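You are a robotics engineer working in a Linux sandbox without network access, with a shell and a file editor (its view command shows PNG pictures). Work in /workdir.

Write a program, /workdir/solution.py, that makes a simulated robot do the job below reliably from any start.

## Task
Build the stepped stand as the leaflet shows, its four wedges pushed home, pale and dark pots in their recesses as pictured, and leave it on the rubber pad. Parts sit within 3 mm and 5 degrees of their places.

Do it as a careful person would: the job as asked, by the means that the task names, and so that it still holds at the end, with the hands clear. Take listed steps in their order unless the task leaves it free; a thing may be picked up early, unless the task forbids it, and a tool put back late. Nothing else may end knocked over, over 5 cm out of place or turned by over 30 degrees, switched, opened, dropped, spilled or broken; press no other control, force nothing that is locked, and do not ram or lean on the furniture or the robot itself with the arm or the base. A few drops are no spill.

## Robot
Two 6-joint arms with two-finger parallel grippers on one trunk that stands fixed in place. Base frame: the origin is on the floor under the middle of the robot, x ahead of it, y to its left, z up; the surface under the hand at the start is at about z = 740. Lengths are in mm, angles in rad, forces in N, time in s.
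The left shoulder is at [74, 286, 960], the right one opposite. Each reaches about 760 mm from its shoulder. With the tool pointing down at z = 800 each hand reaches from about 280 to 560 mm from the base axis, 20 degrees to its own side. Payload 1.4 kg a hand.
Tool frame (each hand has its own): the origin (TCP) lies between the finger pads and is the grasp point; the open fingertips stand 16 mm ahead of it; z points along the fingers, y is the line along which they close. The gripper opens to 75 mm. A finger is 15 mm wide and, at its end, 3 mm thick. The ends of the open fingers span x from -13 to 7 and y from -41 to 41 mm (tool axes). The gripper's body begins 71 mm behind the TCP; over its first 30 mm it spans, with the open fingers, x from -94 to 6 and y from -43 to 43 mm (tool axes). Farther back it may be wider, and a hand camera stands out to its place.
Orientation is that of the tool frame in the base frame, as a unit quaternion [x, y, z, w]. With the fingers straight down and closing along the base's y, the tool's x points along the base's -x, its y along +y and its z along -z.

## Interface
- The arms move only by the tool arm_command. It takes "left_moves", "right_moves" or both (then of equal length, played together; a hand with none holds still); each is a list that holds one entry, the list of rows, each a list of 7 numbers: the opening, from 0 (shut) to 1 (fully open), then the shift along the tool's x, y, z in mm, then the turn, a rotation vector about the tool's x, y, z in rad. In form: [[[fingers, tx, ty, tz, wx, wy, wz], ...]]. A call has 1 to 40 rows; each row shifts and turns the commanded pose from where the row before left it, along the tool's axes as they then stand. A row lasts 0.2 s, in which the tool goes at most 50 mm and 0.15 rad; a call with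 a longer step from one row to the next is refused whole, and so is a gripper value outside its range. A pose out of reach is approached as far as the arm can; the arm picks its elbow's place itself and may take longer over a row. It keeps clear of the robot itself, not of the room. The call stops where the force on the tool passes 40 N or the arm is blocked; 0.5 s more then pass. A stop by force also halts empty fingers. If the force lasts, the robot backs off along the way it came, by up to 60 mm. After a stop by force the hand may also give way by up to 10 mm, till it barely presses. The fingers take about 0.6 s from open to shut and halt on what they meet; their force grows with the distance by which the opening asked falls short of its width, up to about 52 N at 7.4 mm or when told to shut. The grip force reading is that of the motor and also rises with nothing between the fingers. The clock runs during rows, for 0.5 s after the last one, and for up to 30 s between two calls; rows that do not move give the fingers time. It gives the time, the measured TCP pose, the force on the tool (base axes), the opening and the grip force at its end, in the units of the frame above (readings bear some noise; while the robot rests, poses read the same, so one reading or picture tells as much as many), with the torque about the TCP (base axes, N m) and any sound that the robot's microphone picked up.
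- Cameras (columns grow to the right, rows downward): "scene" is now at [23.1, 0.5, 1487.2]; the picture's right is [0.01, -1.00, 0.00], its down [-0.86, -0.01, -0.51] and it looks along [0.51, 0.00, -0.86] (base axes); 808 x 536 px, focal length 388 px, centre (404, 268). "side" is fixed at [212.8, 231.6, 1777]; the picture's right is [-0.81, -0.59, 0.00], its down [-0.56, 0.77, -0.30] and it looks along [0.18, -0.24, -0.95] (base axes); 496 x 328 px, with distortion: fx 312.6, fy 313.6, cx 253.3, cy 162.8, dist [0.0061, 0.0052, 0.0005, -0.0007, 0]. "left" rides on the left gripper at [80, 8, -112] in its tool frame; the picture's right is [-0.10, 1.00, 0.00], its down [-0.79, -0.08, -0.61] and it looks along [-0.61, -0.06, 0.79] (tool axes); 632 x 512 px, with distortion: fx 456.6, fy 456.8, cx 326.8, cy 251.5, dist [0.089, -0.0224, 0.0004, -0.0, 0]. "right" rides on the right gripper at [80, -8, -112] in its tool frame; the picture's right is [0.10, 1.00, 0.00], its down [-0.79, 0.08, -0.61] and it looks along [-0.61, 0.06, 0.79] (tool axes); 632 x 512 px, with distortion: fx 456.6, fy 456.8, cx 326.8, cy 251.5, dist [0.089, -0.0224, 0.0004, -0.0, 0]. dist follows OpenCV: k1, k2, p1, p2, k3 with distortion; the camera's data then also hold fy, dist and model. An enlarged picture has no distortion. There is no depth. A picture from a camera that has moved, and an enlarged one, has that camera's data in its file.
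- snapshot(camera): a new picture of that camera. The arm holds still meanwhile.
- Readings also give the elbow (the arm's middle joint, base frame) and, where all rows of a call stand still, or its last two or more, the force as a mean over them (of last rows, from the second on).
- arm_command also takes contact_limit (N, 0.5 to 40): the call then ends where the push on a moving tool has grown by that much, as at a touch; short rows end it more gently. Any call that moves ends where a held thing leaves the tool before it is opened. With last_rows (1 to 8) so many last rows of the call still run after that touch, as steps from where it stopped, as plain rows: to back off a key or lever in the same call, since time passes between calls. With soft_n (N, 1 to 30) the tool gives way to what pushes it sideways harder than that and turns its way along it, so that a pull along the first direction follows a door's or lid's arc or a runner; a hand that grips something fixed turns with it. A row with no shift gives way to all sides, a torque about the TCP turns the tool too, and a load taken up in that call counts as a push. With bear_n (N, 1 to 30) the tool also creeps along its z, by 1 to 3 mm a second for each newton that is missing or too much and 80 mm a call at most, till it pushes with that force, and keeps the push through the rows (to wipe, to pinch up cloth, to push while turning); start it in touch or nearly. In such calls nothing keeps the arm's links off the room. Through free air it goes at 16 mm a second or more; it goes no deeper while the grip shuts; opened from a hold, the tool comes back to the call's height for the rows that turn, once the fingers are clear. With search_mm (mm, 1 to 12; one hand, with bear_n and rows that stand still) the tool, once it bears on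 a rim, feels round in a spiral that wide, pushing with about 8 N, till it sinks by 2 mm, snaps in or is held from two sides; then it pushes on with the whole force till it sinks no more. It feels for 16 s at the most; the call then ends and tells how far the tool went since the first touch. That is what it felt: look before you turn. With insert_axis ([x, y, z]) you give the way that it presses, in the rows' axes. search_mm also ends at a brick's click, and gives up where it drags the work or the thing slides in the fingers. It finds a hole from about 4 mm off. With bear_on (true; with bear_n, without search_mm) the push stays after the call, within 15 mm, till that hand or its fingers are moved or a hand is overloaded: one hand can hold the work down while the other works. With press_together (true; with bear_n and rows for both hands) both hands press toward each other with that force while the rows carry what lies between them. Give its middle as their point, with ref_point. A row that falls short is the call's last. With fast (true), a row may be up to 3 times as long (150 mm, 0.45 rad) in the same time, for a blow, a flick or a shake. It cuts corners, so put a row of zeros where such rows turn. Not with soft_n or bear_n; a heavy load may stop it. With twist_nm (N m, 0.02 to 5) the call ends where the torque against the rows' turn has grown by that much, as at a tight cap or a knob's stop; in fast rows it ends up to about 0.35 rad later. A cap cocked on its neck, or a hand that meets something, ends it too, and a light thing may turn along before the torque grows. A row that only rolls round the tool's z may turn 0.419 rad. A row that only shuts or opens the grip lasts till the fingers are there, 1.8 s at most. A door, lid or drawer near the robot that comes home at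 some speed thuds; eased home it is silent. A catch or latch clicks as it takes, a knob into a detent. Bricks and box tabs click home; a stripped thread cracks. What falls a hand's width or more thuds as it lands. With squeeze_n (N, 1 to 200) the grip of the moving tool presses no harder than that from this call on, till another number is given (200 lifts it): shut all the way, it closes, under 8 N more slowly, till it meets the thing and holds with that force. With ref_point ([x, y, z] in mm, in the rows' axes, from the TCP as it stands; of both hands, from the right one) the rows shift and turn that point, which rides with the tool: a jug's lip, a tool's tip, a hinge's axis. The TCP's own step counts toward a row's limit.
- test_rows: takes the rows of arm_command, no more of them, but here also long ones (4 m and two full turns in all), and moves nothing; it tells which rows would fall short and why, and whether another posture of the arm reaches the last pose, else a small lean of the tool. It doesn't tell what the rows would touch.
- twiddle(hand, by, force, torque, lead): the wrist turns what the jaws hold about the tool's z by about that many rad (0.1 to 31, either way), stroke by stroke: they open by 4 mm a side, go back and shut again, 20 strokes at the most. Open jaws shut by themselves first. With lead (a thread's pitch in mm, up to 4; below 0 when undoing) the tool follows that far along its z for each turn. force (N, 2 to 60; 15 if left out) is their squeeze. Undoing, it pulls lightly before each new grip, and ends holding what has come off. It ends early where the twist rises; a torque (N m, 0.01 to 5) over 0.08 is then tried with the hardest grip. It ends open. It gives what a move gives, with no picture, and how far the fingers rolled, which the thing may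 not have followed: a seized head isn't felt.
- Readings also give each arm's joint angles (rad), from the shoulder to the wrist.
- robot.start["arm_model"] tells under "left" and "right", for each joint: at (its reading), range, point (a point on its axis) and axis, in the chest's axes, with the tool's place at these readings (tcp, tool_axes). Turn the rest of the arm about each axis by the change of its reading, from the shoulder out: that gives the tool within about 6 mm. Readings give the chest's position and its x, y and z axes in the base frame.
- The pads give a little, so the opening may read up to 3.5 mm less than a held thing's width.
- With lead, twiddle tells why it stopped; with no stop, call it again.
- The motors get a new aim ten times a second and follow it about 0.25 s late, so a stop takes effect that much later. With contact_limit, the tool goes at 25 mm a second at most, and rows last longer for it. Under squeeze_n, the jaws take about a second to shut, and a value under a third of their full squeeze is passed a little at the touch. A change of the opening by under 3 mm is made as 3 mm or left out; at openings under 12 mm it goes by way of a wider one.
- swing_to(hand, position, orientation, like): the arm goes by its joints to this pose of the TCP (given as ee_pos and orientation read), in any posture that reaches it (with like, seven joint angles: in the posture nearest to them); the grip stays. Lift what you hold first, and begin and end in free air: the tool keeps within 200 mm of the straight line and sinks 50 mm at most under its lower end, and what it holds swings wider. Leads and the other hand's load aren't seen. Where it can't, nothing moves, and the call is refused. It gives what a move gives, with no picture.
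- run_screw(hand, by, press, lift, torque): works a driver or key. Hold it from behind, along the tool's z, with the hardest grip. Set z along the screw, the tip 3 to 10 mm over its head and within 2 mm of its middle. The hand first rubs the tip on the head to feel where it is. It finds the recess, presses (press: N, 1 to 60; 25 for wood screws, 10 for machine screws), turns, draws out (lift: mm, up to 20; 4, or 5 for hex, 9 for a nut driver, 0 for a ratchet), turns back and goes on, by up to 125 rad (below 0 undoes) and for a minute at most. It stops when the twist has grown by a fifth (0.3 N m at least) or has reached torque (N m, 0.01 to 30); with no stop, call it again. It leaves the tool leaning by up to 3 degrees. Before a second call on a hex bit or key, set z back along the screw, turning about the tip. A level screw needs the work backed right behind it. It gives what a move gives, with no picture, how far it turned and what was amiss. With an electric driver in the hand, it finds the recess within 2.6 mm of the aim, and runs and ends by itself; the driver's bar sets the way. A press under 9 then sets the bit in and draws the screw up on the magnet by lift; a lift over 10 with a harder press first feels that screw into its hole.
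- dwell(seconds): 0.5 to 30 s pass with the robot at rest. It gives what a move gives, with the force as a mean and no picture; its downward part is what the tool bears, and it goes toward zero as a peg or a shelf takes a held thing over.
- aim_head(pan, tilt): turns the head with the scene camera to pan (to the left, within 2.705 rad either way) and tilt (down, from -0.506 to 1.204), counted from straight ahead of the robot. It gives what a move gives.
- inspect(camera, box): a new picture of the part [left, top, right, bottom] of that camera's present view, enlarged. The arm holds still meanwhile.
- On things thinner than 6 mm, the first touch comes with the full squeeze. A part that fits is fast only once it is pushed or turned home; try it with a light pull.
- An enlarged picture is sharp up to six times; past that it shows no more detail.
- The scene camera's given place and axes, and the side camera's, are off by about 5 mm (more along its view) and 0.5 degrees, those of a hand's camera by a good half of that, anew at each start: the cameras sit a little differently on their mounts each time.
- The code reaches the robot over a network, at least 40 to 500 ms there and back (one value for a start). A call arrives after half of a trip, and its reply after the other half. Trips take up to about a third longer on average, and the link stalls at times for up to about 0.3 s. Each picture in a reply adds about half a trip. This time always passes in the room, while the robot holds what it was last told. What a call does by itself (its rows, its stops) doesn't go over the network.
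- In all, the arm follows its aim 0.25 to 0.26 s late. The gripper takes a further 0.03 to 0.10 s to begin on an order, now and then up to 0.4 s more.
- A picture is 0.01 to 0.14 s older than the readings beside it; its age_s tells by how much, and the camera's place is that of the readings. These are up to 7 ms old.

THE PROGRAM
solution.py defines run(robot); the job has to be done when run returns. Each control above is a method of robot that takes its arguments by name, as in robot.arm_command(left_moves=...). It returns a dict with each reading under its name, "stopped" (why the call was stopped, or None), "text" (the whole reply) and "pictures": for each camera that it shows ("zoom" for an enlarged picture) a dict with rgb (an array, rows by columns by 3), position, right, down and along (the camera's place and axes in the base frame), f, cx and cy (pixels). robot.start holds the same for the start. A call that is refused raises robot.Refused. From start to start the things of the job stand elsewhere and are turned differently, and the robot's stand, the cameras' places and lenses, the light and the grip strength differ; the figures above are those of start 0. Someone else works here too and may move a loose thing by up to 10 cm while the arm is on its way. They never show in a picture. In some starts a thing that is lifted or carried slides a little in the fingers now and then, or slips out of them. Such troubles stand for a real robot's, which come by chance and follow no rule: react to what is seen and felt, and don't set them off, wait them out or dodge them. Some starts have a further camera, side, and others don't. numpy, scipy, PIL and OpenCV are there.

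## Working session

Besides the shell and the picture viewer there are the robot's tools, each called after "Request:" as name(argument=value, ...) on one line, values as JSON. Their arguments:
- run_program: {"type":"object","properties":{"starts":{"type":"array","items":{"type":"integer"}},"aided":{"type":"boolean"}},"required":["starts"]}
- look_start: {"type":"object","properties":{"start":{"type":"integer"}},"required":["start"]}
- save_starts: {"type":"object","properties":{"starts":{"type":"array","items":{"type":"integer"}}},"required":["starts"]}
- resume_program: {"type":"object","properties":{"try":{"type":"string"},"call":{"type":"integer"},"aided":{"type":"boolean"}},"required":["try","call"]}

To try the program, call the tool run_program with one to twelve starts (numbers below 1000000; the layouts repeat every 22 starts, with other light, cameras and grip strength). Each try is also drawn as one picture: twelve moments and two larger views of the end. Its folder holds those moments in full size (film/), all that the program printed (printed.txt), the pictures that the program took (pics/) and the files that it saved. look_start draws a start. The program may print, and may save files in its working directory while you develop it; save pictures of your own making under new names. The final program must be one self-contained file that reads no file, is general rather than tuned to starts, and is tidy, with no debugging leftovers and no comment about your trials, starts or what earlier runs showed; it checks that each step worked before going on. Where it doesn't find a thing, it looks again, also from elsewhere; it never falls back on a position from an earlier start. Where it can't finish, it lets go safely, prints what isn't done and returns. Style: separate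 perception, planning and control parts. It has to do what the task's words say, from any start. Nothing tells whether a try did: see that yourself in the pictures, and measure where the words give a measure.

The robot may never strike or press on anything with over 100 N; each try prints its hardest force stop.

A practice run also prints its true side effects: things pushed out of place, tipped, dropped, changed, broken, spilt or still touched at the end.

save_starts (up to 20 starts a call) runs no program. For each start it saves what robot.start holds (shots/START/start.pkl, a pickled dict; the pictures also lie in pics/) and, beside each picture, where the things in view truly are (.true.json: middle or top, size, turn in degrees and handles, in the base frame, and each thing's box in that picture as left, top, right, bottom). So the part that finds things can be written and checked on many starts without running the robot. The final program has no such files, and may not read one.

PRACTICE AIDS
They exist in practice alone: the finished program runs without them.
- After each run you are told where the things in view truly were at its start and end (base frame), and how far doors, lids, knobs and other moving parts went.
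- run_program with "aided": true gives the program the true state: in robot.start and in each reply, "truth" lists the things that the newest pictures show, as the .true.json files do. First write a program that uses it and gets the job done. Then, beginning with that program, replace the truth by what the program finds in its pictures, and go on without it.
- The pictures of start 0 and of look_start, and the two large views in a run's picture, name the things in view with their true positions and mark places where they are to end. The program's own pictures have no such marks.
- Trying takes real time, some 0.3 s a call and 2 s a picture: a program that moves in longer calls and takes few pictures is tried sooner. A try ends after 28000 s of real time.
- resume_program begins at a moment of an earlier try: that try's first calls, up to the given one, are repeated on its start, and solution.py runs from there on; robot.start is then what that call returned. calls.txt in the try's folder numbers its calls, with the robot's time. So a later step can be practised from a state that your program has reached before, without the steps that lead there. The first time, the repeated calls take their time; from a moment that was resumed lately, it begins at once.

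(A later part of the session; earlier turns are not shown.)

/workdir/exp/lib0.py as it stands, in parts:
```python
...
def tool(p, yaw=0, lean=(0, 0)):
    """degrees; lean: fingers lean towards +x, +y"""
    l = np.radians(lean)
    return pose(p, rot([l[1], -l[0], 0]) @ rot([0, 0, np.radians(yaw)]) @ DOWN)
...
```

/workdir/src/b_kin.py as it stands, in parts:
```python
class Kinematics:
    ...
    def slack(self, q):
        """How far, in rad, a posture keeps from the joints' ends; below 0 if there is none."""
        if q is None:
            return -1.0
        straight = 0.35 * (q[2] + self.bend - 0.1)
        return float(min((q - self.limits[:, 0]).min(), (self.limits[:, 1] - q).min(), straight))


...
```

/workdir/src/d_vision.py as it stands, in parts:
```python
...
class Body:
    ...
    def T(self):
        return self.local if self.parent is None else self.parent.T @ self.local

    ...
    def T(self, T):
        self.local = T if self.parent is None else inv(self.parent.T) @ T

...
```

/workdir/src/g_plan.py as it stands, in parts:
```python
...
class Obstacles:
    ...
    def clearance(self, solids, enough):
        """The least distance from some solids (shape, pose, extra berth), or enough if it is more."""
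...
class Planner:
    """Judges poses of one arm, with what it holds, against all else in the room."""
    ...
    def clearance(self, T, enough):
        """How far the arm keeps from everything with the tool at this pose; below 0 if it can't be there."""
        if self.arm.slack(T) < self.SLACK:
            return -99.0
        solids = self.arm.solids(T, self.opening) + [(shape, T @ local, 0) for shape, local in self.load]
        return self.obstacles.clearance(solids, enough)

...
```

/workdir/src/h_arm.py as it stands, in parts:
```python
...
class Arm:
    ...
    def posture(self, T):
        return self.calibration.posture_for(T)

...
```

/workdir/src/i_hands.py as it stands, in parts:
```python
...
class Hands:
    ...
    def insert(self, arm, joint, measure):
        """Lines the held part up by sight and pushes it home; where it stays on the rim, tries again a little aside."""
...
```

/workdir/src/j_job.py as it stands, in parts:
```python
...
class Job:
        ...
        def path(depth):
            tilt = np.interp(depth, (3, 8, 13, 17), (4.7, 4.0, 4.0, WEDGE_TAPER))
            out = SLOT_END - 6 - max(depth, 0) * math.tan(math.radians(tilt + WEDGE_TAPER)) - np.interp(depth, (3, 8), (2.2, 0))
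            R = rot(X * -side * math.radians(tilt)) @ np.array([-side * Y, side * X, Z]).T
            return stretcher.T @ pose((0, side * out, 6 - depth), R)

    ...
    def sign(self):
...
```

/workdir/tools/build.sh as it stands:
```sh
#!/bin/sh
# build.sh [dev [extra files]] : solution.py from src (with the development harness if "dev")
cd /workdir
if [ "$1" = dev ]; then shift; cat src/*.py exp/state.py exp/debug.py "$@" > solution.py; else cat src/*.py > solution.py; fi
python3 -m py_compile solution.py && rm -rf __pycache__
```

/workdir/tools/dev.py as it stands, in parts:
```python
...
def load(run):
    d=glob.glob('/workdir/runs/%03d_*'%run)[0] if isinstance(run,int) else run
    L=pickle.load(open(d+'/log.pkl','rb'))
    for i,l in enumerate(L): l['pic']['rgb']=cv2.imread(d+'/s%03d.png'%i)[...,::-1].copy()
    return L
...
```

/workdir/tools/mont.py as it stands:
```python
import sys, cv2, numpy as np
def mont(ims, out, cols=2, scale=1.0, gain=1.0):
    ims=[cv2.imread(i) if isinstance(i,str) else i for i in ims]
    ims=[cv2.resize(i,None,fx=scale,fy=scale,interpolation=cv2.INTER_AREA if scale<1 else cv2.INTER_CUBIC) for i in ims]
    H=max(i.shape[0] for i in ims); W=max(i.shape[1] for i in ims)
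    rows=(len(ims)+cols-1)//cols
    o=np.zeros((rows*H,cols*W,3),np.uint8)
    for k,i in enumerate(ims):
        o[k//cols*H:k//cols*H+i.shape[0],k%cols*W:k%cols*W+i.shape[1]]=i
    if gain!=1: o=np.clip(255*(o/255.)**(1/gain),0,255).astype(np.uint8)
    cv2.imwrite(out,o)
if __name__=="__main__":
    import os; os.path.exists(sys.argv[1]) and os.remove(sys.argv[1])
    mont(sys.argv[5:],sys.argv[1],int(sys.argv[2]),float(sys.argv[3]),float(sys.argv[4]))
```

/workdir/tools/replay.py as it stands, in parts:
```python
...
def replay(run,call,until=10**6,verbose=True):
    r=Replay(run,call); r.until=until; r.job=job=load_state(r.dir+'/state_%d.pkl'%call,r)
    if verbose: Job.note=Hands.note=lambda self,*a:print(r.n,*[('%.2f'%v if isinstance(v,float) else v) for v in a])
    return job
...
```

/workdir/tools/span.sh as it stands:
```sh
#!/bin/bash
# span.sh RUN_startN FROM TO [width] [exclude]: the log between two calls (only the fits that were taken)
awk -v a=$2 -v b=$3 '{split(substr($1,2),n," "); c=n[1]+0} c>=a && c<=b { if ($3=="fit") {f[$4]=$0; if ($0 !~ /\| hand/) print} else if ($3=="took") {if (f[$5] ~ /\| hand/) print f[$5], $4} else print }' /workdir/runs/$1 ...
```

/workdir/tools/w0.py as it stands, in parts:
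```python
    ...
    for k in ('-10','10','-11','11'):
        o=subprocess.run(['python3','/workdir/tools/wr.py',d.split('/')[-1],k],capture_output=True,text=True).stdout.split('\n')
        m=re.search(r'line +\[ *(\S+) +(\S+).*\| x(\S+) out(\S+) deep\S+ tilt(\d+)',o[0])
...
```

```bash
cd /workdir && cat src/h_arm.py; sed -n 1,75p src/b_kin.py
```

```text
# ---------------------------------------------------------------- control

class Lost(Trouble):
    """A part is not where it was, on the table or in a hand."""

    def __init__(self, part):
        super().__init__("the %s went astray" % part.name)
        self.part = part


class Rig:
    """The link to the robot; every reply brings both arms up to date."""

    def __init__(self, robot):
        self.robot = robot
        self.arms = self.left, self.right = Arm(self, "left"), Arm(self, "right")

    def call(self, name, **arguments):
        try:
            reply = getattr(self.robot, name)(**arguments)
        except self.robot.Refused as refusal:
            raise Trouble(str(refusal))
        for arm in self.arms:
            arm.take_in(reply)
        return reply

    def picture(self, camera, box=None):
        reply = self.robot.snapshot(camera=camera) if box is None else self.robot.inspect(camera=camera, box=box)
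        return next(iter(reply["pictures"].values()))


class Arm:
    """One arm. Poses given to it and told by it are true poses in the room, not readings."""

    STROKE = 75.0
    STIFFNESS = np.array([80.0, 80, 80, 10, 10, 10]) * 1000
    WRIST_GIVE = 0.003    # the turn of the hand that no reading shows, for each newton across its fingers

    def __init__(self, rig, side):
        start = rig.robot.start
        self.rig, self.side, self.sign = rig, side, 1 if side == "left" else -1
        self.kin = Kinematics(start["arm_model"][side], np.array(start["chest position"]))
        self.calibration = Calibration(self.kin, self.kin.inverse(hand_pose((400, 150 * self.sign, 820), X)))
        self.tool = Body("hand", palm_shape(self.sign), np.eye(4))
        self.tool.surprise = spread(3.5, 0.6)
        self.fingers = [Body("finger", shape, np.eye(4), self.tool) for shape in FINGERS]
        self.link_solids = link_solids(self.kin)
        self.links = [Body("link", shape, T) for shape, T in self.link_solids]
        self.held = self.grasp = self.grip_width = self.source = self.effort = self.load = None
        self.take_in(start)
        self.camera = Body("camera", None, inv(self.read) @ camera_pose(start["pictures"][side]), self.tool,
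                           spread((3, 3, 5), 0.35))
        self.aim, self.order = self.read, min(self.opening, self.STROKE)
        self.lead, self.sense, self.friction = np.zeros(6), np.zeros(6), np.array([2.5, 3.5, 2, 2.5, 3, 3.5]) / 1000

    def take_in(self, reply):
        self.angles = reply[self.side + "_joint angles"]
        self.q = np.array(self.angles)[[0, 1, 3, 4, 5, 6]]
        told = pose(reply[self.side + "_ee_pos"], Rotation.from_quat(reply[self.side + "_orientation"]).as_matrix())
        self.read = between(told, self.kin.forward(self.q), 0.5)
        self.opening = reply[self.side + "_opening"]
        self.force = np.array(reply[self.side + "_ft_force"])
        self.calibration.follow(self.q, self.read)
        self.refresh()

    def refresh(self):
        self.tool.T = self.calibration.true_pose()
        for finger, (_, T) in zip(self.fingers, finger_poses(self.opening)):
            finger.local = T
        for link, frame, (_, T) in zip(self.links, self.kin.frames(self.q)[1:], self.link_solids):
            link.T = frame @ T

    def bodies(self):
        return [self.tool] + self.fingers + self.links

    def posture(self, T):
        return self.calibration.posture_for(T)

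    def slack(self, T):
        return self.kin.slack(self.posture(T))

    def solids(self, T, opening):
        """The shapes of the hand and the links, their poses and their berths, if the tool were at this pose."""
        frames = self.kin.frames(self.posture(T))[1:]
        return [(shape, T @ local, 0) for shape, local in finger_poses(opening)] + [(self.tool.shape, T, 4)] \
            + [(shape, frame @ local, 6) for frame, (shape, local) in zip(frames, self.link_solids)]

    def _send(self, aims, **options):
        """Plays rows through the given aims."""
        rows = []
        for aim in aims:
            d, w = gap(self.aim, aim)
            n = 1 + int(max(np.linalg.norm(d) / 48, np.linalg.norm(w) / 0.145))
            for i in range(n):
                step = inv(between(self.aim, aim, i / n)) @ between(self.aim, aim, (i + 1) / n)
                rows.append([self.order / self.STROKE, *map(float, step[:3, 3]), *map(float, rotvec(step))])
            self.aim = aim
        for i in range(0, len(rows), 40):
            reply = self.rig.call("arm_command", **{self.side + "_moves": [rows[i:i + 40]]}, **options)
            stopped = reply["stopped"] or "out of reach" in reply["text"] and "out of reach"
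            if stopped:
                self.aim, self.lead = self.read, np.zeros(6)
                if not reply["stopped"]:
                    self._aim_at_rest()
                break
        for arm in self.rig.arms:
            if arm.held and (arm.opening < arm.grip_width - 3 or arm is self and "left the tool" in reply["text"]):
                raise Lost(arm.held)
        return stopped

    def _aim_at_rest(self):
        """Sets the motors' aim, which is not known after rows that fell short, to where the tool is."""
        self.rig.call("swing_to", hand=self.side, position=self.aim[:3, 3].tolist(), like=list(self.angles),
                      orientation=Rotation.from_matrix(self.aim[:3, :3]).as_quat().tolist())

    def play(self, poses, efforts=None):
        """Sends the tool through poses, one to a row, and each with its own effort if these are given; tells why it was
        stopped, if it was."""
        postures = [self.posture(T) for T in poses]
        if any(q is None for q in postures):
            raise Trouble("a place is out of reach")
        aims = []
        for before, q, self.effort in zip([self.q] + postures, postures, efforts or [self.effort] * len(poses)):
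            self.sense = np.clip(self.sense + (q - before) / 0.003, -1, 1)
            aims.append(self.kin.forward(q + self.lead + self.friction * self.sense + self._strain(q)))
        return self._send(aims)

    def _strain(self, q):
        """How far the soft joints must be asked beyond a posture to bear the load and to exert the effort there, each
        a force and the point of the tool at which it acts."""
        wrench = np.zeros(6)
        for force, point in filter(None, (self.load, self.effort)):
            wrench += np.r_[force, np.cross(self.kin.forward(q)[:3, :3] @ point, force)]
        return self.kin.jacobian(q).T @ wrench / self.STIFFNESS

    def bear(self):
        """Takes the held part's weight."""
        weight, centre = self.held.shape.heft
        self.load = weight * Z, apply(self.held.local, centre)

    def glide(self, waypoints, pace=1.0):
        """Goes along straight lines through the waypoints, gently at their ends."""
        poses, A = [], self.tool.T
        for B in waypoints:
            d, w = gap(A, B)
            n = math.ceil(max(np.linalg.norm(d) / 26, np.linalg.norm(w) / 0.085) / pace + 0.6)
            poses += [between(A, B, 0.5 - 0.5 * math.cos(math.pi * i / n)) for i in range(1, n + 1)]
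            A = B
        stopped = self.play(poses + [A] * 2)
        if stopped:
            raise Trouble("the %s arm was stopped: %s" % (self.side, stopped))

    def swing(self, T):
        """Goes to a pose with all joints turning evenly, so that none comes to its end on the way."""
        turn = self.posture(T) - self.q
        shares = 0.5 - 0.5 * np.cos(np.linspace(0, math.pi, 5 + int(np.abs(turn).max() / 0.06)))
        self.play([self.kin.forward(self.q + s * turn) for s in shares[1:]] + [T] * 2)

    def correct(self, T):
        """Learns from how the tool has missed the pose that it was sent to."""
        weights = np.array([1, 1, 1, 120, 120, 120])
        miss = np.linalg.lstsq(self.kin.jacobian(self.q) * weights[:, None], np.concatenate(gap(self.tool.T, T)) * weights,
                               rcond=0.02)[0]
        self.lead = self.lead + 0.6 * miss * min(1, 0.04 / np.abs(miss).max())
        self.lead *= min(1, 0.05 / np.abs(self.lead).max())

    def settle(self, T, within=0.8, point=(0, 0, 0), tries=3):
        """Works off what friction and load leave between the tool, at a point of it, and a pose; never by force."""
        for _ in range(tries):
            miss = apply(T, point) - self.tool.at(point)
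            if np.linalg.norm(miss) < within and np.linalg.norm(gap(self.tool.T, T)[1]) < 0.012 * within:
                return
            if np.linalg.norm(miss) > 6 and self.force @ unit(miss) < -10:
                self.relax()
                raise Trouble("the %s arm has met something" % self.side)
            self.correct(T)
            self.play([T] * 3)

    def move(self, T, within=0.8, point=(0, 0, 0), pace=0.5):
        self.glide([T], pace)
        self.settle(T, within, point)

    def retreat(self, way):
        """Shifts the tool, drawing it back along its fingers instead as far as the reach demands."""
        T = self.tool.T
        poses = [shifted(T, (1 - share) * way - share * np.linalg.norm(way) * T[:3, 2]) for share in (0, 0.25, 0.5, 0.75, 1)]
        self.glide([next((T for T in poses if self.slack(T) > 0.08), max(poses, key=self.slack))], 0.5)

    def sink(self, height):
        """Goes down by so much, or until it touches."""
        self._send([shifted(self.aim, -Z * height)], contact_limit=6)

    def set_fingers(self, width):
        self.order = float(np.clip(width, 0, self.STROKE))
        self._send([self.aim])

    def relax(self):
        """Lets the tool stop pressing on anything."""
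        self.sense, self.lead, self.effort, self.load = np.zeros(6), 0.5 * self.lead, None, None
        self.play([self.tool.T] * 2)


class Kinematics:
    """Closed-form kinematics of one arm: a yaw joint, three pitch joints and a two-joint wrist."""

    def __init__(self, model, chest):
        keep = [0, 1, 3, 4, 5, 6]
        self.at = np.array(model["at"])[keep]
        self.limits = np.array(model["range"])[keep]
        self.points = np.array(model["point"])[keep] + chest
        self.axes = np.array([unit(model["axis"][i]) for i in keep])
        u, _, vt = np.linalg.svd(np.array(model["tool_axes"]).T)
        self.home = pose(np.array(model["tcp"]) + chest, u @ vt)
        p, a = self.points, self.axes
        wrist = p[4] + a[4] * ((p[5] - p[4]) @ a[4])
        self.wrist_in_tool = apply(inv(self.home), wrist)
        self.base = p[0]
        out = np.cross(a[1], Z)
        self.shoulder = np.array([(p[1] - p[0]) @ out, p[1][2]])
        self.lengths = [np.linalg.norm(v) for v in (p[2] - p[1], p[3] - p[2], wrist - p[3])]
        self.bend = math.atan2((p[3] - p[2]) @ out, (p[3] - p[2])[2]) - self.at[1] - self.at[2]
        self.signs = np.sign([a[0][2], a[4] @ out, -a[5] @ self.home[:3, 2]])

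    def frames(self, q):
        """The motion of each link from the model's posture to posture q."""
        T, result = np.eye(4), []
        for p, a, angle in zip(self.points, self.axes, np.asarray(q) - self.at):
            R = rot(a * angle)
            T = T @ pose(p - R @ p, R)
            result.append(T)
        return result

    def forward(self, q):
        return self.frames(q)[-1] @ self.home

    def joint_places(self, q):
        return np.array([apply(T, p) for T, p in zip(self.frames(q), self.points)])

    def jacobian(self, q):
        frames = self.frames(q)
        tcp = (frames[-1] @ self.home)[:3, 3]
        axes = np.array([T[:3, :3] @ a for T, a in zip(frames, self.axes)])
        places = np.array([apply(T, p) for T, p in zip(frames, self.points)])
        return np.vstack([np.cross(axes, tcp - places).T, axes.T])

    def inverse(self, T):
        """Joint angles for a tool pose, or None where it is too far or too near."""
        wrist = apply(T, self.wrist_in_tool)
        dx, dy = wrist[:2] - self.base[:2]
        heading = math.atan2(dy, dx)
        out = np.array([math.cos(heading), math.sin(heading), 0.0])
        side = np.array([-out[1], out[0], 0.0])
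        z = T[:3, 2]
        pitch = math.atan2(z @ out, z[2]) % (2 * math.pi)
        upper, fore, drop = self.lengths
        r = math.hypot(dx, dy) - self.shoulder[0] - drop * math.sin(pitch)
        h = wrist[2] - self.shoulder[1] - drop * math.cos(pitch)
        c = (r * r + h * h - upper ** 2 - fore ** 2) / (2 * upper * fore)
        if abs(c) >= 1:
            return None
        elbow = math.acos(c)
        q2 = math.atan2(r, h) - math.atan2(fore * math.sin(elbow), upper + fore * c)
        q3 = elbow - self.bend
        swing = math.asin(max(-1.0, min(1.0, z @ side)))
        back = math.cos(pitch) * out - math.sin(pitch) * Z
        roll = math.atan2(np.cross(back, T[:3, 0]) @ z, back @ T[:3, 0])
        return np.array([self.signs[0] * heading, q2, q3, pitch - q2 - q3,
                         math.pi / 2 + self.signs[1] * swing, -self.signs[2] * roll])

    def slack(self, q):
        """How far, in rad, a posture keeps from the joints' ends; below 0 if there is none."""
        if q is None:
            return -1.0
        straight = 0.35 * (q[2] + self.bend - 0.1)
        return float(min((q - self.limits[:, 0]).min(), (self.limits[:, 1] - q).min(), straight))
```

```bash
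cd /workdir && cat tools/replay.py; cat tools/ed.py; cat exp/state.py | head -60
```

```text
"""Feeds a run's recorded replies to the present code, from one of its saved states on."""
from dev import *
import os
class End(Exception): pass
class Replay:
    def __init__(s, run, call):
        s.dir='/workdir/runs/'+run; s.log=[]
        with open(s.dir+'/replies.pkl','rb') as f:
            while f.peek(1): s.log.append(pickle.load(f))
        files=sorted((p for p in glob.glob(s.dir+'/pics/*.png') if not os.path.basename(p).startswith('000')),key=lambda p:int(os.path.basename(p).split('_')[0]))
        for (n,name,r),p in zip([l for l in s.log if l[2]['pictures']][::-1],files[::-1]): r['file']=p
        s.log=[l for l in s.log if l[0]>call]; s.n=call; s.job=None; s.until=10**6
    def next(s,name):
        while s.log and s.log[0][0]<=s.until:
            if name=='arm_command' and s.log[0][1]!=name and s.last: return s.last
            s.n,kind,r=s.log.pop(0)
            if not r['pictures']: s.last=r
            if kind==name:
                for p in r['pictures'].values(): p['rgb']=cv2.imread(r['file'])[...,::-1].copy()
                return r
            if not r['pictures']:
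                for a in s.job.rig.arms: a.take_in(r)
        raise End()
    last=None
    def arm_command(s,**k): return s.next('arm_command')
    def aim_head(s,**k): return s.next('aim_head')
    def snapshot(s,camera): return s.next(camera)
    def inspect(s,camera,box): return s.next(camera)
TRUE=lambda w:''
def replay(run,call,until=10**6,verbose=True):
    r=Replay(run,call); r.until=until; r.job=job=load_state(r.dir+'/state_%d.pkl'%call,r)
    if verbose: Job.note=Hands.note=lambda self,*a:print(r.n,*[('%.2f'%v if isinstance(v,float) else v) for v in a])
    return job
def say(fit): print('  '+' '.join('%d/%.2f'%fit.support(view=v) for v in fit.views[:3]),'|','; '.join('%s %d/%.2f d%s %s'%(b.name,*fit.support(b),d[:3],np.degrees(d[3:])) for b,d in list(zip(fit.free,fit.state.reshape(-1,6)))[:3]))
np.set_printoptions(precision=1)
K,C,V,E_,F,G,H,I,J=['/workdir/src/'+n+'.py' for n in 'b_kin c_shapes d_vision e_find f_eyes g_plan h_arm i_hands j_job'.split()]
def sub(path, old, new, many=False):
    s=open(path).read()
    assert s.count(old)>=1, (path, 'missing', old[:70])
    assert many or s.count(old)==1, (path, 'many', old[:70])
    open(path,'w').write(s.replace(old,new))
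def cut(path, first, last, new):
    """replaces from the start of first up to the start of last (None: the end)"""
    s=open(path).read(); a=s.index(first); b=len(s) if last is None else s.index(last,a+1)
    open(path,'w').write(s[:a]+new+s[b:])


import pickle
def _known(): return {id(v): k for k, v in globals().items() if isinstance(v, Shape) or (isinstance(v, type) and v.__module__ == Job.__module__)} | {id(f): "FINGERS[%d]" % i for i, f in enumerate(FINGERS)}
def save_state(job, path):
    names = _known() | {id(job.rig.robot): "robot"}
    class P(pickle.Pickler):
        def persistent_id(self, o): return names.get(id(o))
    with open(path, "wb") as f: P(f).dump(job)
def load_state(path, robot=None):
    class U(pickle.Unpickler):
        def persistent_load(self, n): return robot if n == "robot" else eval(n)
    with open(path, "rb") as f: return U(f).load()
```

```bash
cd /workdir && tools/build.sh dev >/dev/null; cd tools && cat > /tmp/r1.py <<'E'
import sys; sys.path.insert(0,'/workdir/tools')
from replay import *
import dev; dev.TRUE=lambda w:''; dev.P6=lambda T:''
for run,call in (('049_start48',794),):
    job=replay(run,call,815,False)
    old=Planner.route
    def route(self,B):
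        r=old(self,B); A=self.arm.tool.T
        print('route',[ (T[:3,3].round(),round(self.arm.slack(T),3),round(self.clearance(T,12),1)) for T in [A]+r]); print(self.arm.posture(A),self.arm.posture(B)); return r
    Planner.route=route
    np.set_printoptions(precision=2)
    try: job.sign()
    except Exception as e: print(repr(e))
E
python3 /tmp/r1.py 2>&1 | tail -12; grep -B3 "TROUBLE a place" ../runs/049_start80/log.txt | cut -c1-160;  grep -A12 "STATE sign" ../runs/049_start80/log.txt | grep -E "watch \[|chose" | cut -c1-100
```

```text
route [(array([452.,   5., 924.]), 0.232, np.float64(10.1)), (array([436.,  31., 957.]), 0.237, np.float64(10.4)), (array([ 300.,  400., 1000.]), 0.334, 12)]
[ 0.57  0.77  1.    1.11  1.14 -0.97] [-0.35 -0.09  1.83  1.2   1.5  -0.38]
route [(array([301., 402., 999.]), 0.342, 12), (array([555., 200., 934.]), 0.278, np.float64(10.2)), (array([590.,  52., 829.]), 0.075, 12)]
[-0.36 -0.09  1.83  1.19  1.5  -0.38] [ 0.24  1.3   0.55  0.92  0.58 -1.15]
route [(array([589.,  50., 807.]), 0.024, -99.0), (array([589.,  50., 849.]), -1.0, -99.0), (array([ 497.,   35., 1002.]), 0.24, np.float64(10.3))]
[ 0.24  1.41  0.41  0.98  0.58 -1.16] [ 0.32  0.69  1.03  0.97  0.61 -1.03]
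Trouble('a place is out of reach')
[1071 1852s]   fit 530 0.3s 626/0.71 | hand 0/0.00 d[-0.6 -0.3  2.2] [-0.   0.3 -0.4]; sign 73/0.72 d[-2.4 -4.   0. ] [ 0.   2.7 -0.3]
[1071 1852s]   fit 531 0.3s 625/0.73 | hand 0/0.00 d[-0.7 -0.3  2.1] [-0.   0.3 -0.4]; sign 70/0.85 d[-3.7 -9.1  0.1] [0.  5.  0.1]
[1071 1852s]   took WIDE 531
[1071 1852s] NOTE TROUBLE a place is out of reach
[1066 1837s] NOTE watch [399.2 -97.1 744.1] [0.1 0.1 1.8] [ -0.1 -87.3   0.1] [-3.5  0.   0.5] 0.84 
[1066 1837s]   chose (array([ 0., 60., 27.]), 'lean 60', 'merit -6.5') 0.0s
```

```bash
cd /workdir && for d in runs/0[34]*; do [ -f $d/log.txt ] || continue; n=$(grep -c "left the tool" $d/log.txt); if [ $n -gt 0 ]; then echo "$(basename $d): $(grep -A2 'left the tool' $d/log.txt | grep TROUBLE | sed 's/  */ /g; s/NOTE TROUBLE the//; s/went astray//' | cut -c1-48 | head -2 | tr '\n' ';')"; fi; done; for d in runs/049*; do echo $(basename $d) $(grep -c "left the tool" $d/log.txt) $(grep -c "thud" $d/log.txt); done | tr '\n' ';'; ls runs/049_start69 | grep -v "^f[0-9]" | grep -v state_ ; ls runs/049_start69/film | tail -3
```

```text
035_start0: 
040_start34: [664 1077s]  shelf  [290.6 216.8 766.3] [ 0. -0.;
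044_start26: [1021 1705s]  pot  [ 712.5 -240.2 810.6] [ 4.2 -;
044_start32: 
049_start39: [594 853s]  shelf  [239.3 104.6 844.2] [ 0.2 -2.;
049_start50: [628 915s]  shelf  [355.7 266.8 764.8] [-0.1 0.3;
049_start69: [881 1288s]  sign  [434.4 -51.5 950.6] [ 1.8 2.4;
049_start38 0 0;049_start39 1 0;049_start44 0 0;049_start45 0 0;049_start48 0 0;049_start49 0 0;049_start50 1 0;049_start54 0 0;049_start55 0 0;049_start59 0 0;049_start69 1 1;049_start80 0 0;calls.txt
film
film.png
log.txt
looks.pkl
moves.pkl
pics
printed.txt
replies.pkl
solution.py
truths.pkl
09_1135s.png
10_1404s.png
11_1631s.png
```

```bash
cd /workdir && python3 - <<'E'
import pickle
T=pickle.load(open('runs/049_start69/truths.pkl','rb'))
print(type(T), len(T))
it=T.items() if isinstance(T,dict) else T
for n,t in list(it):
    if 878<n<900:
        print(n,[ (k.get('name'),k.get('middle'),k.get('size')) for k in t if 'sign' in k.get('name','')])
E
python3 tools/mont.py /tmp/m.jpg 1 1.0 1.2 runs/049_start69/film/10_1404s.png
```

```text
<class 'list'> 643Traceback (most recent call last):
  File "<stdin>", line 5, in <module>
ValueError: too many values to unpack (expected 2)
```

View /tmp/m.jpg

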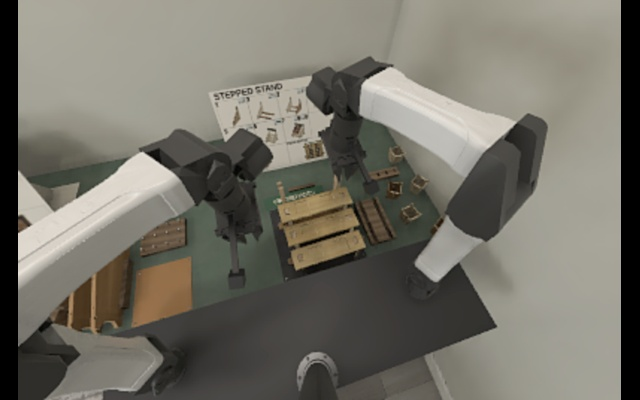

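```bash
cd /workdir && python3 - <<'E'
import pickle
T=pickle.load(open('runs/049_start69/truths.pkl','rb'))
last=None
for row in T:
    n=row[0]; t=row[-1]
    if n>878:
        s=[k for k in t if 'sign' in str(k.get('name',''))]
        s=str([{a:b for a,b in k.items() if a not in('box',)} for k in s])[:420]
        if s!=last and s!='[]': print(n,s); last=s
        if n>905: break
E
sed -n 100,214p src/c_shapes.py; grep -n "^\[89[0-3] " runs/049_start69/log.txt | grep fit | cut -c1-110 | head -5
```

```text
    def outline(self):
        """Points along all ridges, for clearance tests."""
        points, _ = self._ridge_points(9.0, ends=True)
        _, first = np.unique(np.round(points / 3), axis=0, return_index=True)
        return points[first]


TABLE_Z, PAD_Z = 740.0, 744.0
BOARD_Y = 86.0
STEP_X, STEP_Z = (-74.5, -12.5, 49.5), (58.0, 90.0, 122.0)
MORTISE_X, MORTISE_Z = (-64.5, 59.5), 28.0
POST_X, SLOT_Z = 93.0, 183.0
TENON_END, TENON, DROOP = 124.0, 44.0, 5.7
RECESS_Y, RECESS_Z = 40.0, 6.0
NOTCH_DEPTH = 10.0
PALE_SIDE = (1, -1, 1)
WEDGE_TAPER, WEDGE_HOME, SLOT_END = 5.7, 18.5, 107.7


def board_shape():
    def slab(x, z):
        return block(x, (-6, 6), z)

    a, b = MORTISE_X
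    low, high = MORTISE_Z - 7, MORTISE_Z + 7.3
    solids = [slab((-105.5, 105.5), (0, low)), slab((-105.5, 105.5), (high, STEP_Z[0]))]
    solids += [slab(x, (low, high)) for x in ((-105.5, a - 10.8), (a + 10.8, b - 10.8), (b + 10.8, 105.5))]
    solids += [slab((STEP_X[i] - 31, 105.5), STEP_Z[i - 1:i + 1]) for i in (1, 2)]
    for x, z in zip(STEP_X, STEP_Z):
        solids += loft(*(((x - half, x + half), (-6, 6), z + up) for half, up in ((10, 0), (10, 8), (8, 10))))
    solids += [slab((80.5, 105.5), (STEP_Z[2], SLOT_Z))]
    prong = loft(*(((half, 12.5), (-6, 6), z) for half, z in ((3.8, SLOT_Z), (3.8, 202), (5.2, 205))))
    solids += [s + (POST_X, 0, 0) for s in mirrored(prong, 0)]
    return Shape(solids)


def stretcher_shape():
    z = (-6, 6)
    end = [block((-10, 10), (80, 91), z), block((-10, 10), (SLOT_END, 121), z),
           prism([(-10, 121), (10, 121), (7, TENON_END), (-7, TENON_END)], 2, *z)]
    end += mirrored([block((4.2, 10), (91, SLOT_END), z)], 0)
    return Shape([block((-16, 16), (-80, 80), z)] + mirrored(end, 1), spacing=3.0, folds=2)


def shelf_shape():
    x, z = (-29, 29), (0, 10)
    half = [block(x, (60, BOARD_Y - 6.8), z), block(x, (BOARD_Y + 6.8, 108), z), block((-20, 20), (20, 60), (0, RECESS_Z))]
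    half += mirrored([block((20, 29), (20, 60), z), block((10.8, 29), (BOARD_Y - 6.8, BOARD_Y + 6.8), z)], 0)
    return Shape([block(x, (-20, 20), z)] + mirrored(half, 1), folds=2)


def sign_shape():
    x, z = (-3, 3), (0, NOTCH_DEPTH)
    return Shape([block(x, (-108, 108), (NOTCH_DEPTH, 45.3)), block(x, (7 - BOARD_Y, BOARD_Y - 7), z)]
                 + mirrored([block(x, (BOARD_Y + 7, 108), z)], 1), DEEP_GREEN)


def pot_shape():
    def half(z):
        return 18 + 6 * z / 55

    def panel(low, high):
        """A piece of one wall between two levels (y range, z)."""
        return loft(*(((half(z) - 4, half(z)), y, z) for y, z in (low, high)))

    rim = 50.0
    wall = panel(((-half(0), half(0)), 0), ((-half(rim), half(rim)), rim))
    wall += mirrored(panel(((half(rim) - 10, half(rim)), rim), ((half(55) - 4, half(55)), 55)), 1)
    solids = [s @ rot(Z * k * math.pi / 2).T for k in range(4) for s in wall]
    solids.append(block((-17, 17), (-17, 17), (0, 4)))
    return Shape(solids, spacing=3.0, hull=Shape(loft(*(((-half(z), half(z)),) * 2 + (z,) for z in (0, 55)))), folds=4)


BOARD, STRETCHER, SHELF, SIGN, POT = board_shape(), stretcher_shape(), shelf_shape(), sign_shape(), pot_shape()
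WEDGE = Shape(loft(((-6, 6), (-3.5, 3.5), 0), ((-10, 10), (-3.5, 3.5), 40)), RED_WOOD, 1.5, folds=2)
LOOSE = STRETCHER, SHELF, POT
PAD = Shape([block((-125, 125), (-135, 135), (-4, 0))], GREY, spacing=5.0)
TABLE = Shape([block((-170, 520), (-450, 1200), (-40, -4))], GREEN)
RACK = Shape([block((-80, 80.5), y, (0, z)) for y, z in (((-44, 44), 5), ((-44, -32.8), 20), ((-19.2, 19.2), 20), ((32.8, 44), 20))])
WEDGE_HOLDER = Shape([block((-18, 18), (-66, 66), (0, 18))])
SIGN_RIB = Shape([block((-16, -3.8), (-50, 50), (0, 16.7))])
SIGN_HOLDER = Shape([block((-16, 16), (-50, 50), (0, 5))] + mirrored(SIGN_RIB.solids, 0))
LEAFLET = Shape([prism([(0, 0), (3, 0), (146, 268), (143, 268)], 1, -210, 210)], GREY, spacing=8.0)


def finger_shape(side):
    levels = ((-7.2, 2.4, 16), (-9.9, 3.2, 13), (-18.2, 4.8, 4), (-24.5, 6.3, -6), (-31.3, 10, -18), (-47.3, 19.4, -40),
              (-97, 30, -59), (-97, 30, -70))
    shape = Shape(np.array(loft(*(((back, 5), (0.48, outer), z) for back, outer, z in levels))) * (1, side, 1), DARK, 1.0)
    points, tangents = shape.edges
    shape.edges = points[points[:, 2] > -30], tangents[points[:, 2] > -30]
    return shape


def palm_shape(side):
    """The gripper's body with its motor and the camera on its stalk."""
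    lens = block((-12, 12), (-12, 12), (-32, 2)) @ rot(Y * -0.655).T + (80, 8 * side, -112)
    return Shape([block((-97, 6), (-45, 45), (-92, -60)), block((-75, -13), (-31, 31), (-200, -92)),
                  block((-13, 80), (-14, 14), (-134, -118)), lens], GREY)


def link_solids(kinematics):
    """The upper arm, the forearm and the wrist link, each with its pose in the model's posture."""
    joints = [*kinematics.points[1:4], apply(kinematics.home, kinematics.wrist_in_tool)]
    widths = (((-36, 36), (-36, 36), 42), ((-95, 36), (-40, 36), 39), ((-72, 36), (-72, 32), 36))
    solids = []
    for a, b, (near, far, half) in zip(joints, joints[1:], widths):
        side, along = kinematics.axes[1], unit(b - a)
        shape = Shape(loft((near, (-half, half), -36), (far, (2 - half, half - 2), np.linalg.norm(b - a) + 33)), GREY)
        solids.append((shape, pose(a, np.array([np.cross(side, along), side, along]).T)))
    return solids


FINGERS = finger_shape(1), finger_shape(-1)
1766:[890 1302s]   fit 456 0.2s 438/0.84 | stand 438/0.84 d[ 0.  -0.1  0. ] [-0.  0. -0.]; board 182/0.85 d[-0
1767:[890 1302s]   fit 457 0.1s 433/0.84 | stand 433/0.84 d[-0. -0.  0.] [-0.  0.  0.]; board 178/0.86 d[-0. -
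1770:[891 1302s]   fit 458 0.0s 74/0.24 | sign 74/0.24 d[ 3.4 -6.   0. ] [ 0.  -0.  -0.5]
1771:[891 1302s]   fit 459 0.0s 81/0.33 | sign 81/0.33 d[ 3.3 -6.5  0. ] [0.  0.  1.2]Traceback (most recent call last):
  File "<stdin>", line 7, in <module>
AttributeError: 'str' object has no attribute 'get'
```

```bash
cd /workdir && grep -n "truths" -B3 -A3 exp/debug.py | cut -c1-220 | head -30; ls runs/049_start69/f45[6-9]* runs/049_start69/f46[0-3]*; python3 tools/mont.py /tmp/m.jpg 2 0.9 1.3 runs/049_start69/f456_0.jpg runs/049_start69/f458_0.jpg
```

```text
8-    _log.write("[%d %.0fs] " % (_n["call"], _n["t"]) + " ".join(("%.2f" % v if isinstance(v, float) else str(v)) for v in a) + "\n"); _log.flush()
9-def P6(T): return "%s %s" % (T[:3, 3], np.degrees(rotvec(T)))
10-Job.note = Hands.note = lambda self, *a: LOG("NOTE", *a)
11:_moves, _aims, _truths = [], {}, []
12-_goal = {}
13-_play = Arm.play
14-def play(self, poses, *a):
--
41-def picture(self, camera, box=None):
42-    _n["call"] += 1
43-    r = self.robot.snapshot(camera=camera) if box is None else self.robot.inspect(camera=camera, box=box)
44:    _record(camera, r); _n["truth"] = r.get("truth"); _truths.append((_n["call"], _n["t"], camera, _n["truth"], {a.side: (a.tool.T, a.held and a.held.name) for a in self.arms}))
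45-    return next(iter(r["pictures"].values()))
46-def TRUE(word):
47-    t = _n.get("truth") or []
--
92-        LOG('\n'.join(l for l in traceback.format_exc().split('\n') if l.strip(' ~^') and ' in g' not in l and 'f(self, *a' not in l)); print(_n["call"], "step", _n["job"].done, traceback.format_exc().strip().split('\
93-    save_state(_n["job"], "state_%d.pkl" % _n["call"]); _n["job"].rig.picture("scene")
94-    for b in _n["job"].world.things(): LOG("END", b.name, P6(b.T))
95:    pickle.dump(_moves, open("moves.pkl", "wb")); pickle.dump(_truths, open("truths.pkl", "wb"))
96-    LOG("cpu %.0f" % time.process_time())
97-_wary = Eyes.wary_fit
98-def wary(self, *a):
runs/049_start69/f456_0.jpg
runs/049_start69/f457_0.jpg
runs/049_start69/f458_0.jpg
runs/049_start69/f459_0.jpgls: cannot access 'runs/049_start69/f46[0-3]*': No such file or directory
```

View /tmp/m.jpg

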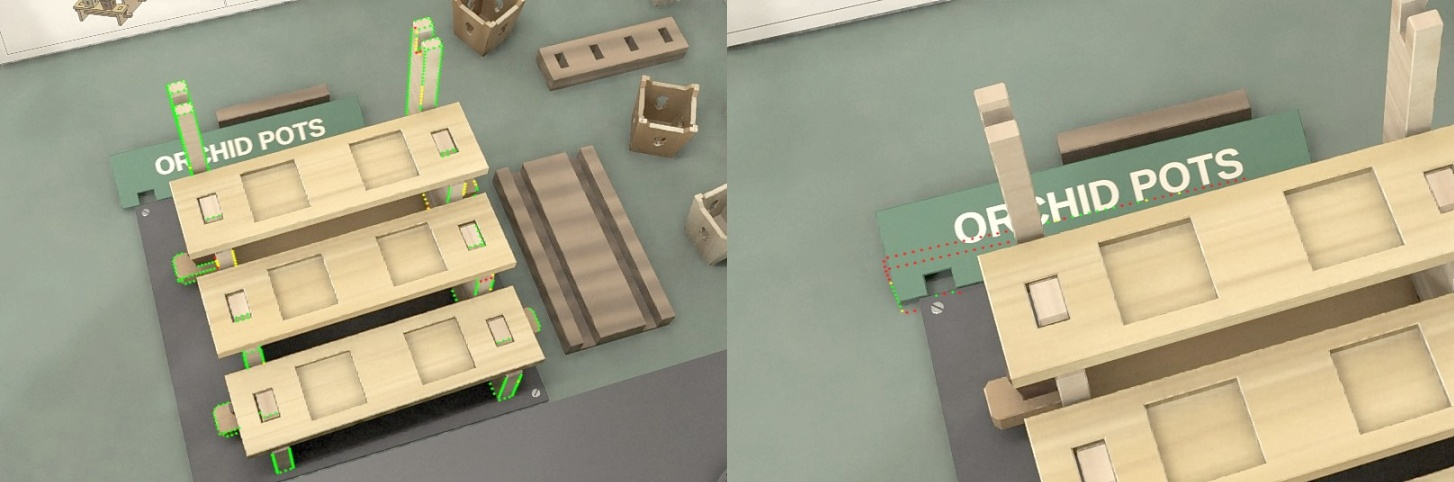

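```bash
cd /workdir && awk '/STATE pot.* step 21/{f=1} f' runs/049_start45/log.txt | grep -E "STATE|chose|NOTE|> (take|pass_on|set_down)" | sed 's/  */ /g; s/\[ /[/g; s/NOTE //; s/ [0-9]*s\]/]/' | grep -v "\] drive " | cut -c1-150 | head -42
```

```text
[1168] STATE pot 1 1 step 21
[1170] chose (array([0., 0., 34.]), 'lean 45', 'merit -3.0') 0.0s
[1170] chose (array([2. , 20.6, 39. ]), 'lean 65', 'merit -24.8') 0.1s
[1170] chose (array([0., 0., 34.]), 'lean 45', 'merit -3.0') 0.0s
[1170] > take right pot 
[1190] line [0.6 1.8 0. ] -2.42
[1194] line [1.2 0.6 0. ] -1.49
[1197] driven -1.56 [342.0, -14.0, 835.0] yaw -3.0 tilt 0 z [807.0, 862.0]; [407.0, -19.0, 871.0] yaw -95.0 tilt 2 z [843.0, 900.0]; [337.0, -95.0, 83
[1198] rocked -0.96 [3.8 -1.5 0. ]
[1201] driven again -1.48 [342.0, -15.0, 835.0] yaw -3.0 tilt 0 z [807.0, 862.0]; [409.0, -20.0, 871.0] yaw -95.0 tilt 3 z [842.0, 900.0]; [337.0, -95
[1202] rocked -1.19 [2.9 -0. 0. ]
[1205] driven again -1.56 [342.0, -15.0, 835.0] yaw -3.0 tilt 0 z [807.0, 862.0]; [409.0, -19.0, 871.0] yaw -95.0 tilt 2 z [843.0, 900.0]; [337.0, -95
[1209] line [-0.7 1. 0. ] -1.62
[1211] line [-0.3 0.3 0. ] -1.69
[1214] driven -1.71 [342.0, -15.0, 835.0] yaw -3.0 tilt 0 z [807.0, 862.0]; [406.0, -19.0, 871.0] yaw -95.0 tilt 2 z [843.0, 900.0]; [337.0, -95.0, 83
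[1215] rocked -0.91 [4. -0.5 0. ]
[1218] driven again -1.89 [342.0, -15.0, 835.0] yaw -3.0 tilt 0 z [807.0, 862.0]; [408.0, -21.0, 872.0] yaw -96.0 tilt 2 z [843.0, 900.0]; [337.0, -95
[1219] rocked -1.98 [2.6 -2. 0. ]
[1222] driven again -1.93 [342.0, -15.0, 835.0] yaw -3.0 tilt 0 z [807.0, 862.0]; [407.0, -21.0, 872.0] yaw -95.0 tilt 2 z [843.0, 901.0]; [337.0, -95
[1227] line [0.3 0.2 0. ] -2.41
[1230] driven -2.75 [342.0, -15.0, 835.0] yaw -3.0 tilt 0 z [807.0, 862.0]; [407.0, -17.0, 872.0] yaw -95.0 tilt 2 z [844.0, 901.0]; [337.0, -95.0, 83
[1231] rocked -2.10 [1.5 -6.6 0. ]
[1236] driven again -2.00 [342.0, -15.0, 835.0] yaw -3.0 tilt 0 z [807.0, 862.0]; [408.0, -22.0, 872.0] yaw -96.0 tilt 2 z [843.0, 900.0]; [337.0, -95
[1237] rocked -1.53 [1.8 -4.1 0. ]
[1240] driven again -1.94 [342.0, -15.0, 835.0] yaw -3.0 tilt 0 z [807.0, 862.0]; [408.0, -22.0, 872.0] yaw -95.0 tilt 2 z [843.0, 901.0]; [337.0, -95
[1244] line [-2.2 1.6 -0. ] -1.32
[1248] line [2.4 0.7 -0. ] -3.82
[1252] line [-0.1 -0.1 -0. ] -1.86
[1257] driven -1.93 [342.0, -15.0, 835.0] yaw -3.0 tilt 0 z [807.0, 862.0]; [405.0, -20.0, 872.0] yaw -95.0 tilt 1 z [843.0, 900.0]; [337.0, -95.0, 83
[1258] rocked -1.26 [4.2 -0.7 0. ]
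[1261] driven again -1.72 [342.0, -15.0, 835.0] yaw -3.0 tilt 0 z [807.0, 862.0]; [410.0, -20.0, 871.0] yaw -95.0 tilt 2 z [843.0, 900.0]; [337.0, -95
[1262] rocked -1.26 [1.6 -1.7 0. ]
[1265] driven again -1.57 [342.0, -15.0, 835.0] yaw -3.0 tilt 0 z [807.0, 862.0]; [408.0, -19.0, 871.0] yaw -95.0 tilt 2 z [843.0, 900.0]; [337.0, -95
[1267] TROUBLE the pot does not go into its place
[1272] watch [412.1 -71.2 744. ] [-0. 0. -3.] [-0.2 -86.7 0. ] [-0. -0. -0.3] 0.80 [-0.1 85.8 -0. ] [-0.3 -0. 0.1] 0.89
[1272] found None
[1283] line [-0.7 0.6 0. ] -1.81
[1288] driven -1.15 [342.0, -15.0, 835.0] yaw -3.0 tilt 0 z [807.0, 862.0]; [408.0, -19.0, 871.0] yaw -95.0 tilt 3 z [842.0, 900.0]; [337.0, -95.0, 83
[1289] rocked -0.79 [4. 0.2 0. ]
[1294] driven again -1.33 [342.0, -15.0, 835.0] yaw -3.0 tilt 0 z [807.0, 862.0]; [410.0, -19.0, 871.0] yaw -95.0 tilt 2 z [842.0, 900.0]; [337.0, -95
[1295] rocked -0.77 [2.2 -1.7 0. ]
[1300] driven again -1.42 [342.0, -15.0, 835.0] yaw -3.0 tilt 0 z [807.0, 862.0]; [406.0, -19.0, 871.0] yaw -95.0 tilt 2 z [843.0, 900.0]; [337.0, -95
```

```bash
cd /workdir && N=24 tools/span.sh 049_start45 1184 1201 200 '> (route|choose|stand_up)'; grep -E "^\[1(230|197) " runs/049_start45/log.txt | grep took
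```

```text
[1184] fit 627 520/0.45 208/0.71 | hand 65/0.76 d[0 0.1 0.2] [-0.1 0.2 -0.9]; pot 65/0.76 d[-2 -0.2 0.8] [-0.3 1.5 -0.1]; stand 642/0.49 d[0.1 0.1 -0 ] [-0 -0 0.1] calm
[1185] r 4 at [395.6 -27.7 896.6] miss [0.6 -0.3 -2.4] F [0 -1.4 -0.1] o 45.80
[1186] r 3 at [395 -28.7 894.3] miss [1.2 0.6 -0.1] F [-1 0.2 -0.3] o 45.80
[1187] r 8 at [395.8 -27.2 892.6] miss [0.5 -0.9 -2.1] F [0.5 0.7 1.2] o 45.80
[1188] fit 629 532/0.48 | hand 46/0.73 d[-0.1 0.8 0.1] [-0.1 0 -0.2]; pot 46/0.73 d[-0.2 -0 -0.1] [-0 0.3 -0.1]; stand 486/0.45 d[-0.1 -0.2 -0 ] [0 -0 -0.3] calm
[1190] fit 631 534/0.47 170/0.71 | hand 50/0.70 d[-0.1 0.9 0.1] [-0.3 0 -0.3]; pot 50/0.70 d[0.8 0 -0.9] [-0.1 -0.4 -0 ]; stand 634/0.49 d[0 0 0] [-0 -0 -0] calm
[1190] line [0.6 1.8 0 ] -2.42
[1191] r 8 at [396.4 -27.8 891.5] miss [-0.6 -0.3 0 ] F [-0.7 0.1 0.4] o 45.80
[1192] fit 633 540/0.49 | hand 47/0.76 d[-0.6 0.1 -0 ] [-0.2 0 -0 ]; pot 47/0.76 d[0 0 -0] [0 0.1 -0.1]; stand 493/0.47 d[-0.3 -0 -0 ] [-0 -0 -0.4] calm
[1194] fit 635 533/0.49 191/0.68 | hand 48/0.75 d[-0.6 -0.1 0.1] [-0.4 0 -0.3]; pot 48/0.75 d[0.1 0.1 -0.1] [-0 0.1 0.2]; stand 655/0.50 d[-0 -0.1 -0 ] [-0 -0 -0.1] calm
[1194] line [1.2 0.6 0 ] -1.49
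[1195] r 6 at [398.5 -28.1 891.7] miss [-2.8 -0.3 -5.9] F [-0.8 -0.7 2.8] o 45.80
[1195] drive 0.00 -1.49 [3.4 0.7 0 ] [-0.7 0.7 0.5] [-0.8 -0.7 2.8]
[1196] r 4 at [397.1 -28.7 892 ] miss [-1.4 0.5 -0.2] F [-0.3 0.1 -0.4] o 45.80
[1197] fit 637 525/0.51 | hand 51/0.79 d[0.1 0.2 0.2] [-0 0 -0.1]; pot 51/0.79 d[-0 -0 0.1] [-0 0.1 -0.1]; stand 474/0.48 d[-0 -0.1 0 ] [0 -0 -0.2] calm
[1197] driven -1.56 
[1198] r 40 at [398.6 -29.6 891.1] miss [-2.9 1.3 -1.2] F [0 0.2 2 ] o 45.80
[1198] rocked -0.96 [3.8 -1.5 0 ]
[1199] r 6 at [399 -29.1 890.9] miss [-3.2 0.7 -5.6] F [-0.1 0.1 3.3] o 45.80
[1199] drive 0.00 -0.75 [4.1 -1 0 ] [0.2 1 0.4] [-0.1 0.1 3.3]
[1200] r 4 at [398.2 -29.5 891.6] miss [-2.5 1.2 -0.6] F [0.1 0 0.4] o 45.80
[1201] fit 639 517/0.52 | hand 51/0.79 d[-0.3 0.4 0.2] [-0.1 0 -0.1]; pot 51/0.79 d[-0.1 0 -0.1] [0.1 0 -0 ]; stand 466/0.49 d[-0.1 -0.1 -0 ] [0 -0 -0.2] calm
[1201] driven again -1.48 
[1197 1898s]   took calm 637
[1230 1971s]   took calm 657
```

```bash
cd /workdir && python3 tools/mont.py /tmp/m.jpg 2 1.1 1.3 runs/049_start45/f635_0.jpg runs/049_start45/f635_1.jpg && N=30 tools/span.sh 049_start45 1168 1184 200 '> (route|choose|stand_up)|\] [lr] [0-9]+ at|chose' | grep -E "fit|route|watch"
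```

```text
[1168] fit 613 893/0.62 678/0.60 | hand 0/0.00 d[0.4 -0.4 -0.1] [-0.1 -0.1 -0 ]; pot 180/0.54 d[-0.1 1.3 -1 ] [1.1 -0.3 -0.1]; stand 1184/0.54 d[0.1 -0.1 -0 ] [0 -0 0.1] calm
[1168] route [[290.0, -412.0, 1015.0]] 0.0s
[1170] fit 615 174/0.90 | pot 174/0.90 d[-0 -0 0] [-0 -0 0.1]
[1170] fit 616 165/0.76 | pot 165/0.76 d[-0 -0.2 -0 ] [0 0 -0.5]
[1170] fit 617 180/0.91 | pot 180/0.91 d[0.1 0.1 -0 ] [-0 -0 -0.2]
[1170] fit 618 176/0.91 | pot 176/0.91 d[0 -0 0] [-0 0 -0.7]
[1170] route [[334.0, -408.0, 965.0], [324.0, -445.0, 834.0]] 0.1s
[1172] fit 619 135/0.65 | hand 0/0.00 d[-0.7 0.1 -0.8] [-0 0.2 0 ]; pot 135/0.65 d[0.7 -1 -0 ] [-0 -0 -0.6] calm
[1174] fit 621 120/0.65 | hand 0/0.00 d[-0.1 -0.3 -0.2] [0.2 0.2 -0.2]; pot 120/0.65 d[-0.1 0.5 -0 ] [0 -0 0.1] calm
[1180] fit 623 73/0.78 | hand 73/0.78 d[0 0 0] [0 0 0]; pot 73/0.78 d[-0.3 -0.1 0.8] [0.2 -0.6 -0.1] calm
[1180] route [[365.0, -277.0, 923.0], [391.0, -28.0, 927.0], [391.0, -28.0, 902.0]] 0.5s
[1182] fit 625 511/0.45 | hand 67/0.73 d[-0.2 0.2 0.5] [0.1 0.3 -0.6]; pot 67/0.73 d[-0.7 -0.1 0.3] [-0.1 0.4 -0.1]; stand 444/0.41 d[-0.1 -0 -0 ] [0 -0 -0.3] calm
[1184] fit 627 520/0.45 208/0.71 | hand 65/0.76 d[0 0.1 0.2] [-0.1 0.2 -0.9]; pot 65/0.76 d[-2 -0.2 0.8] [-0.3 1.5 -0.1]; stand 642/0.49 d[0.1 0.1 -0 ] [-0 -0 0.1] calm
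```

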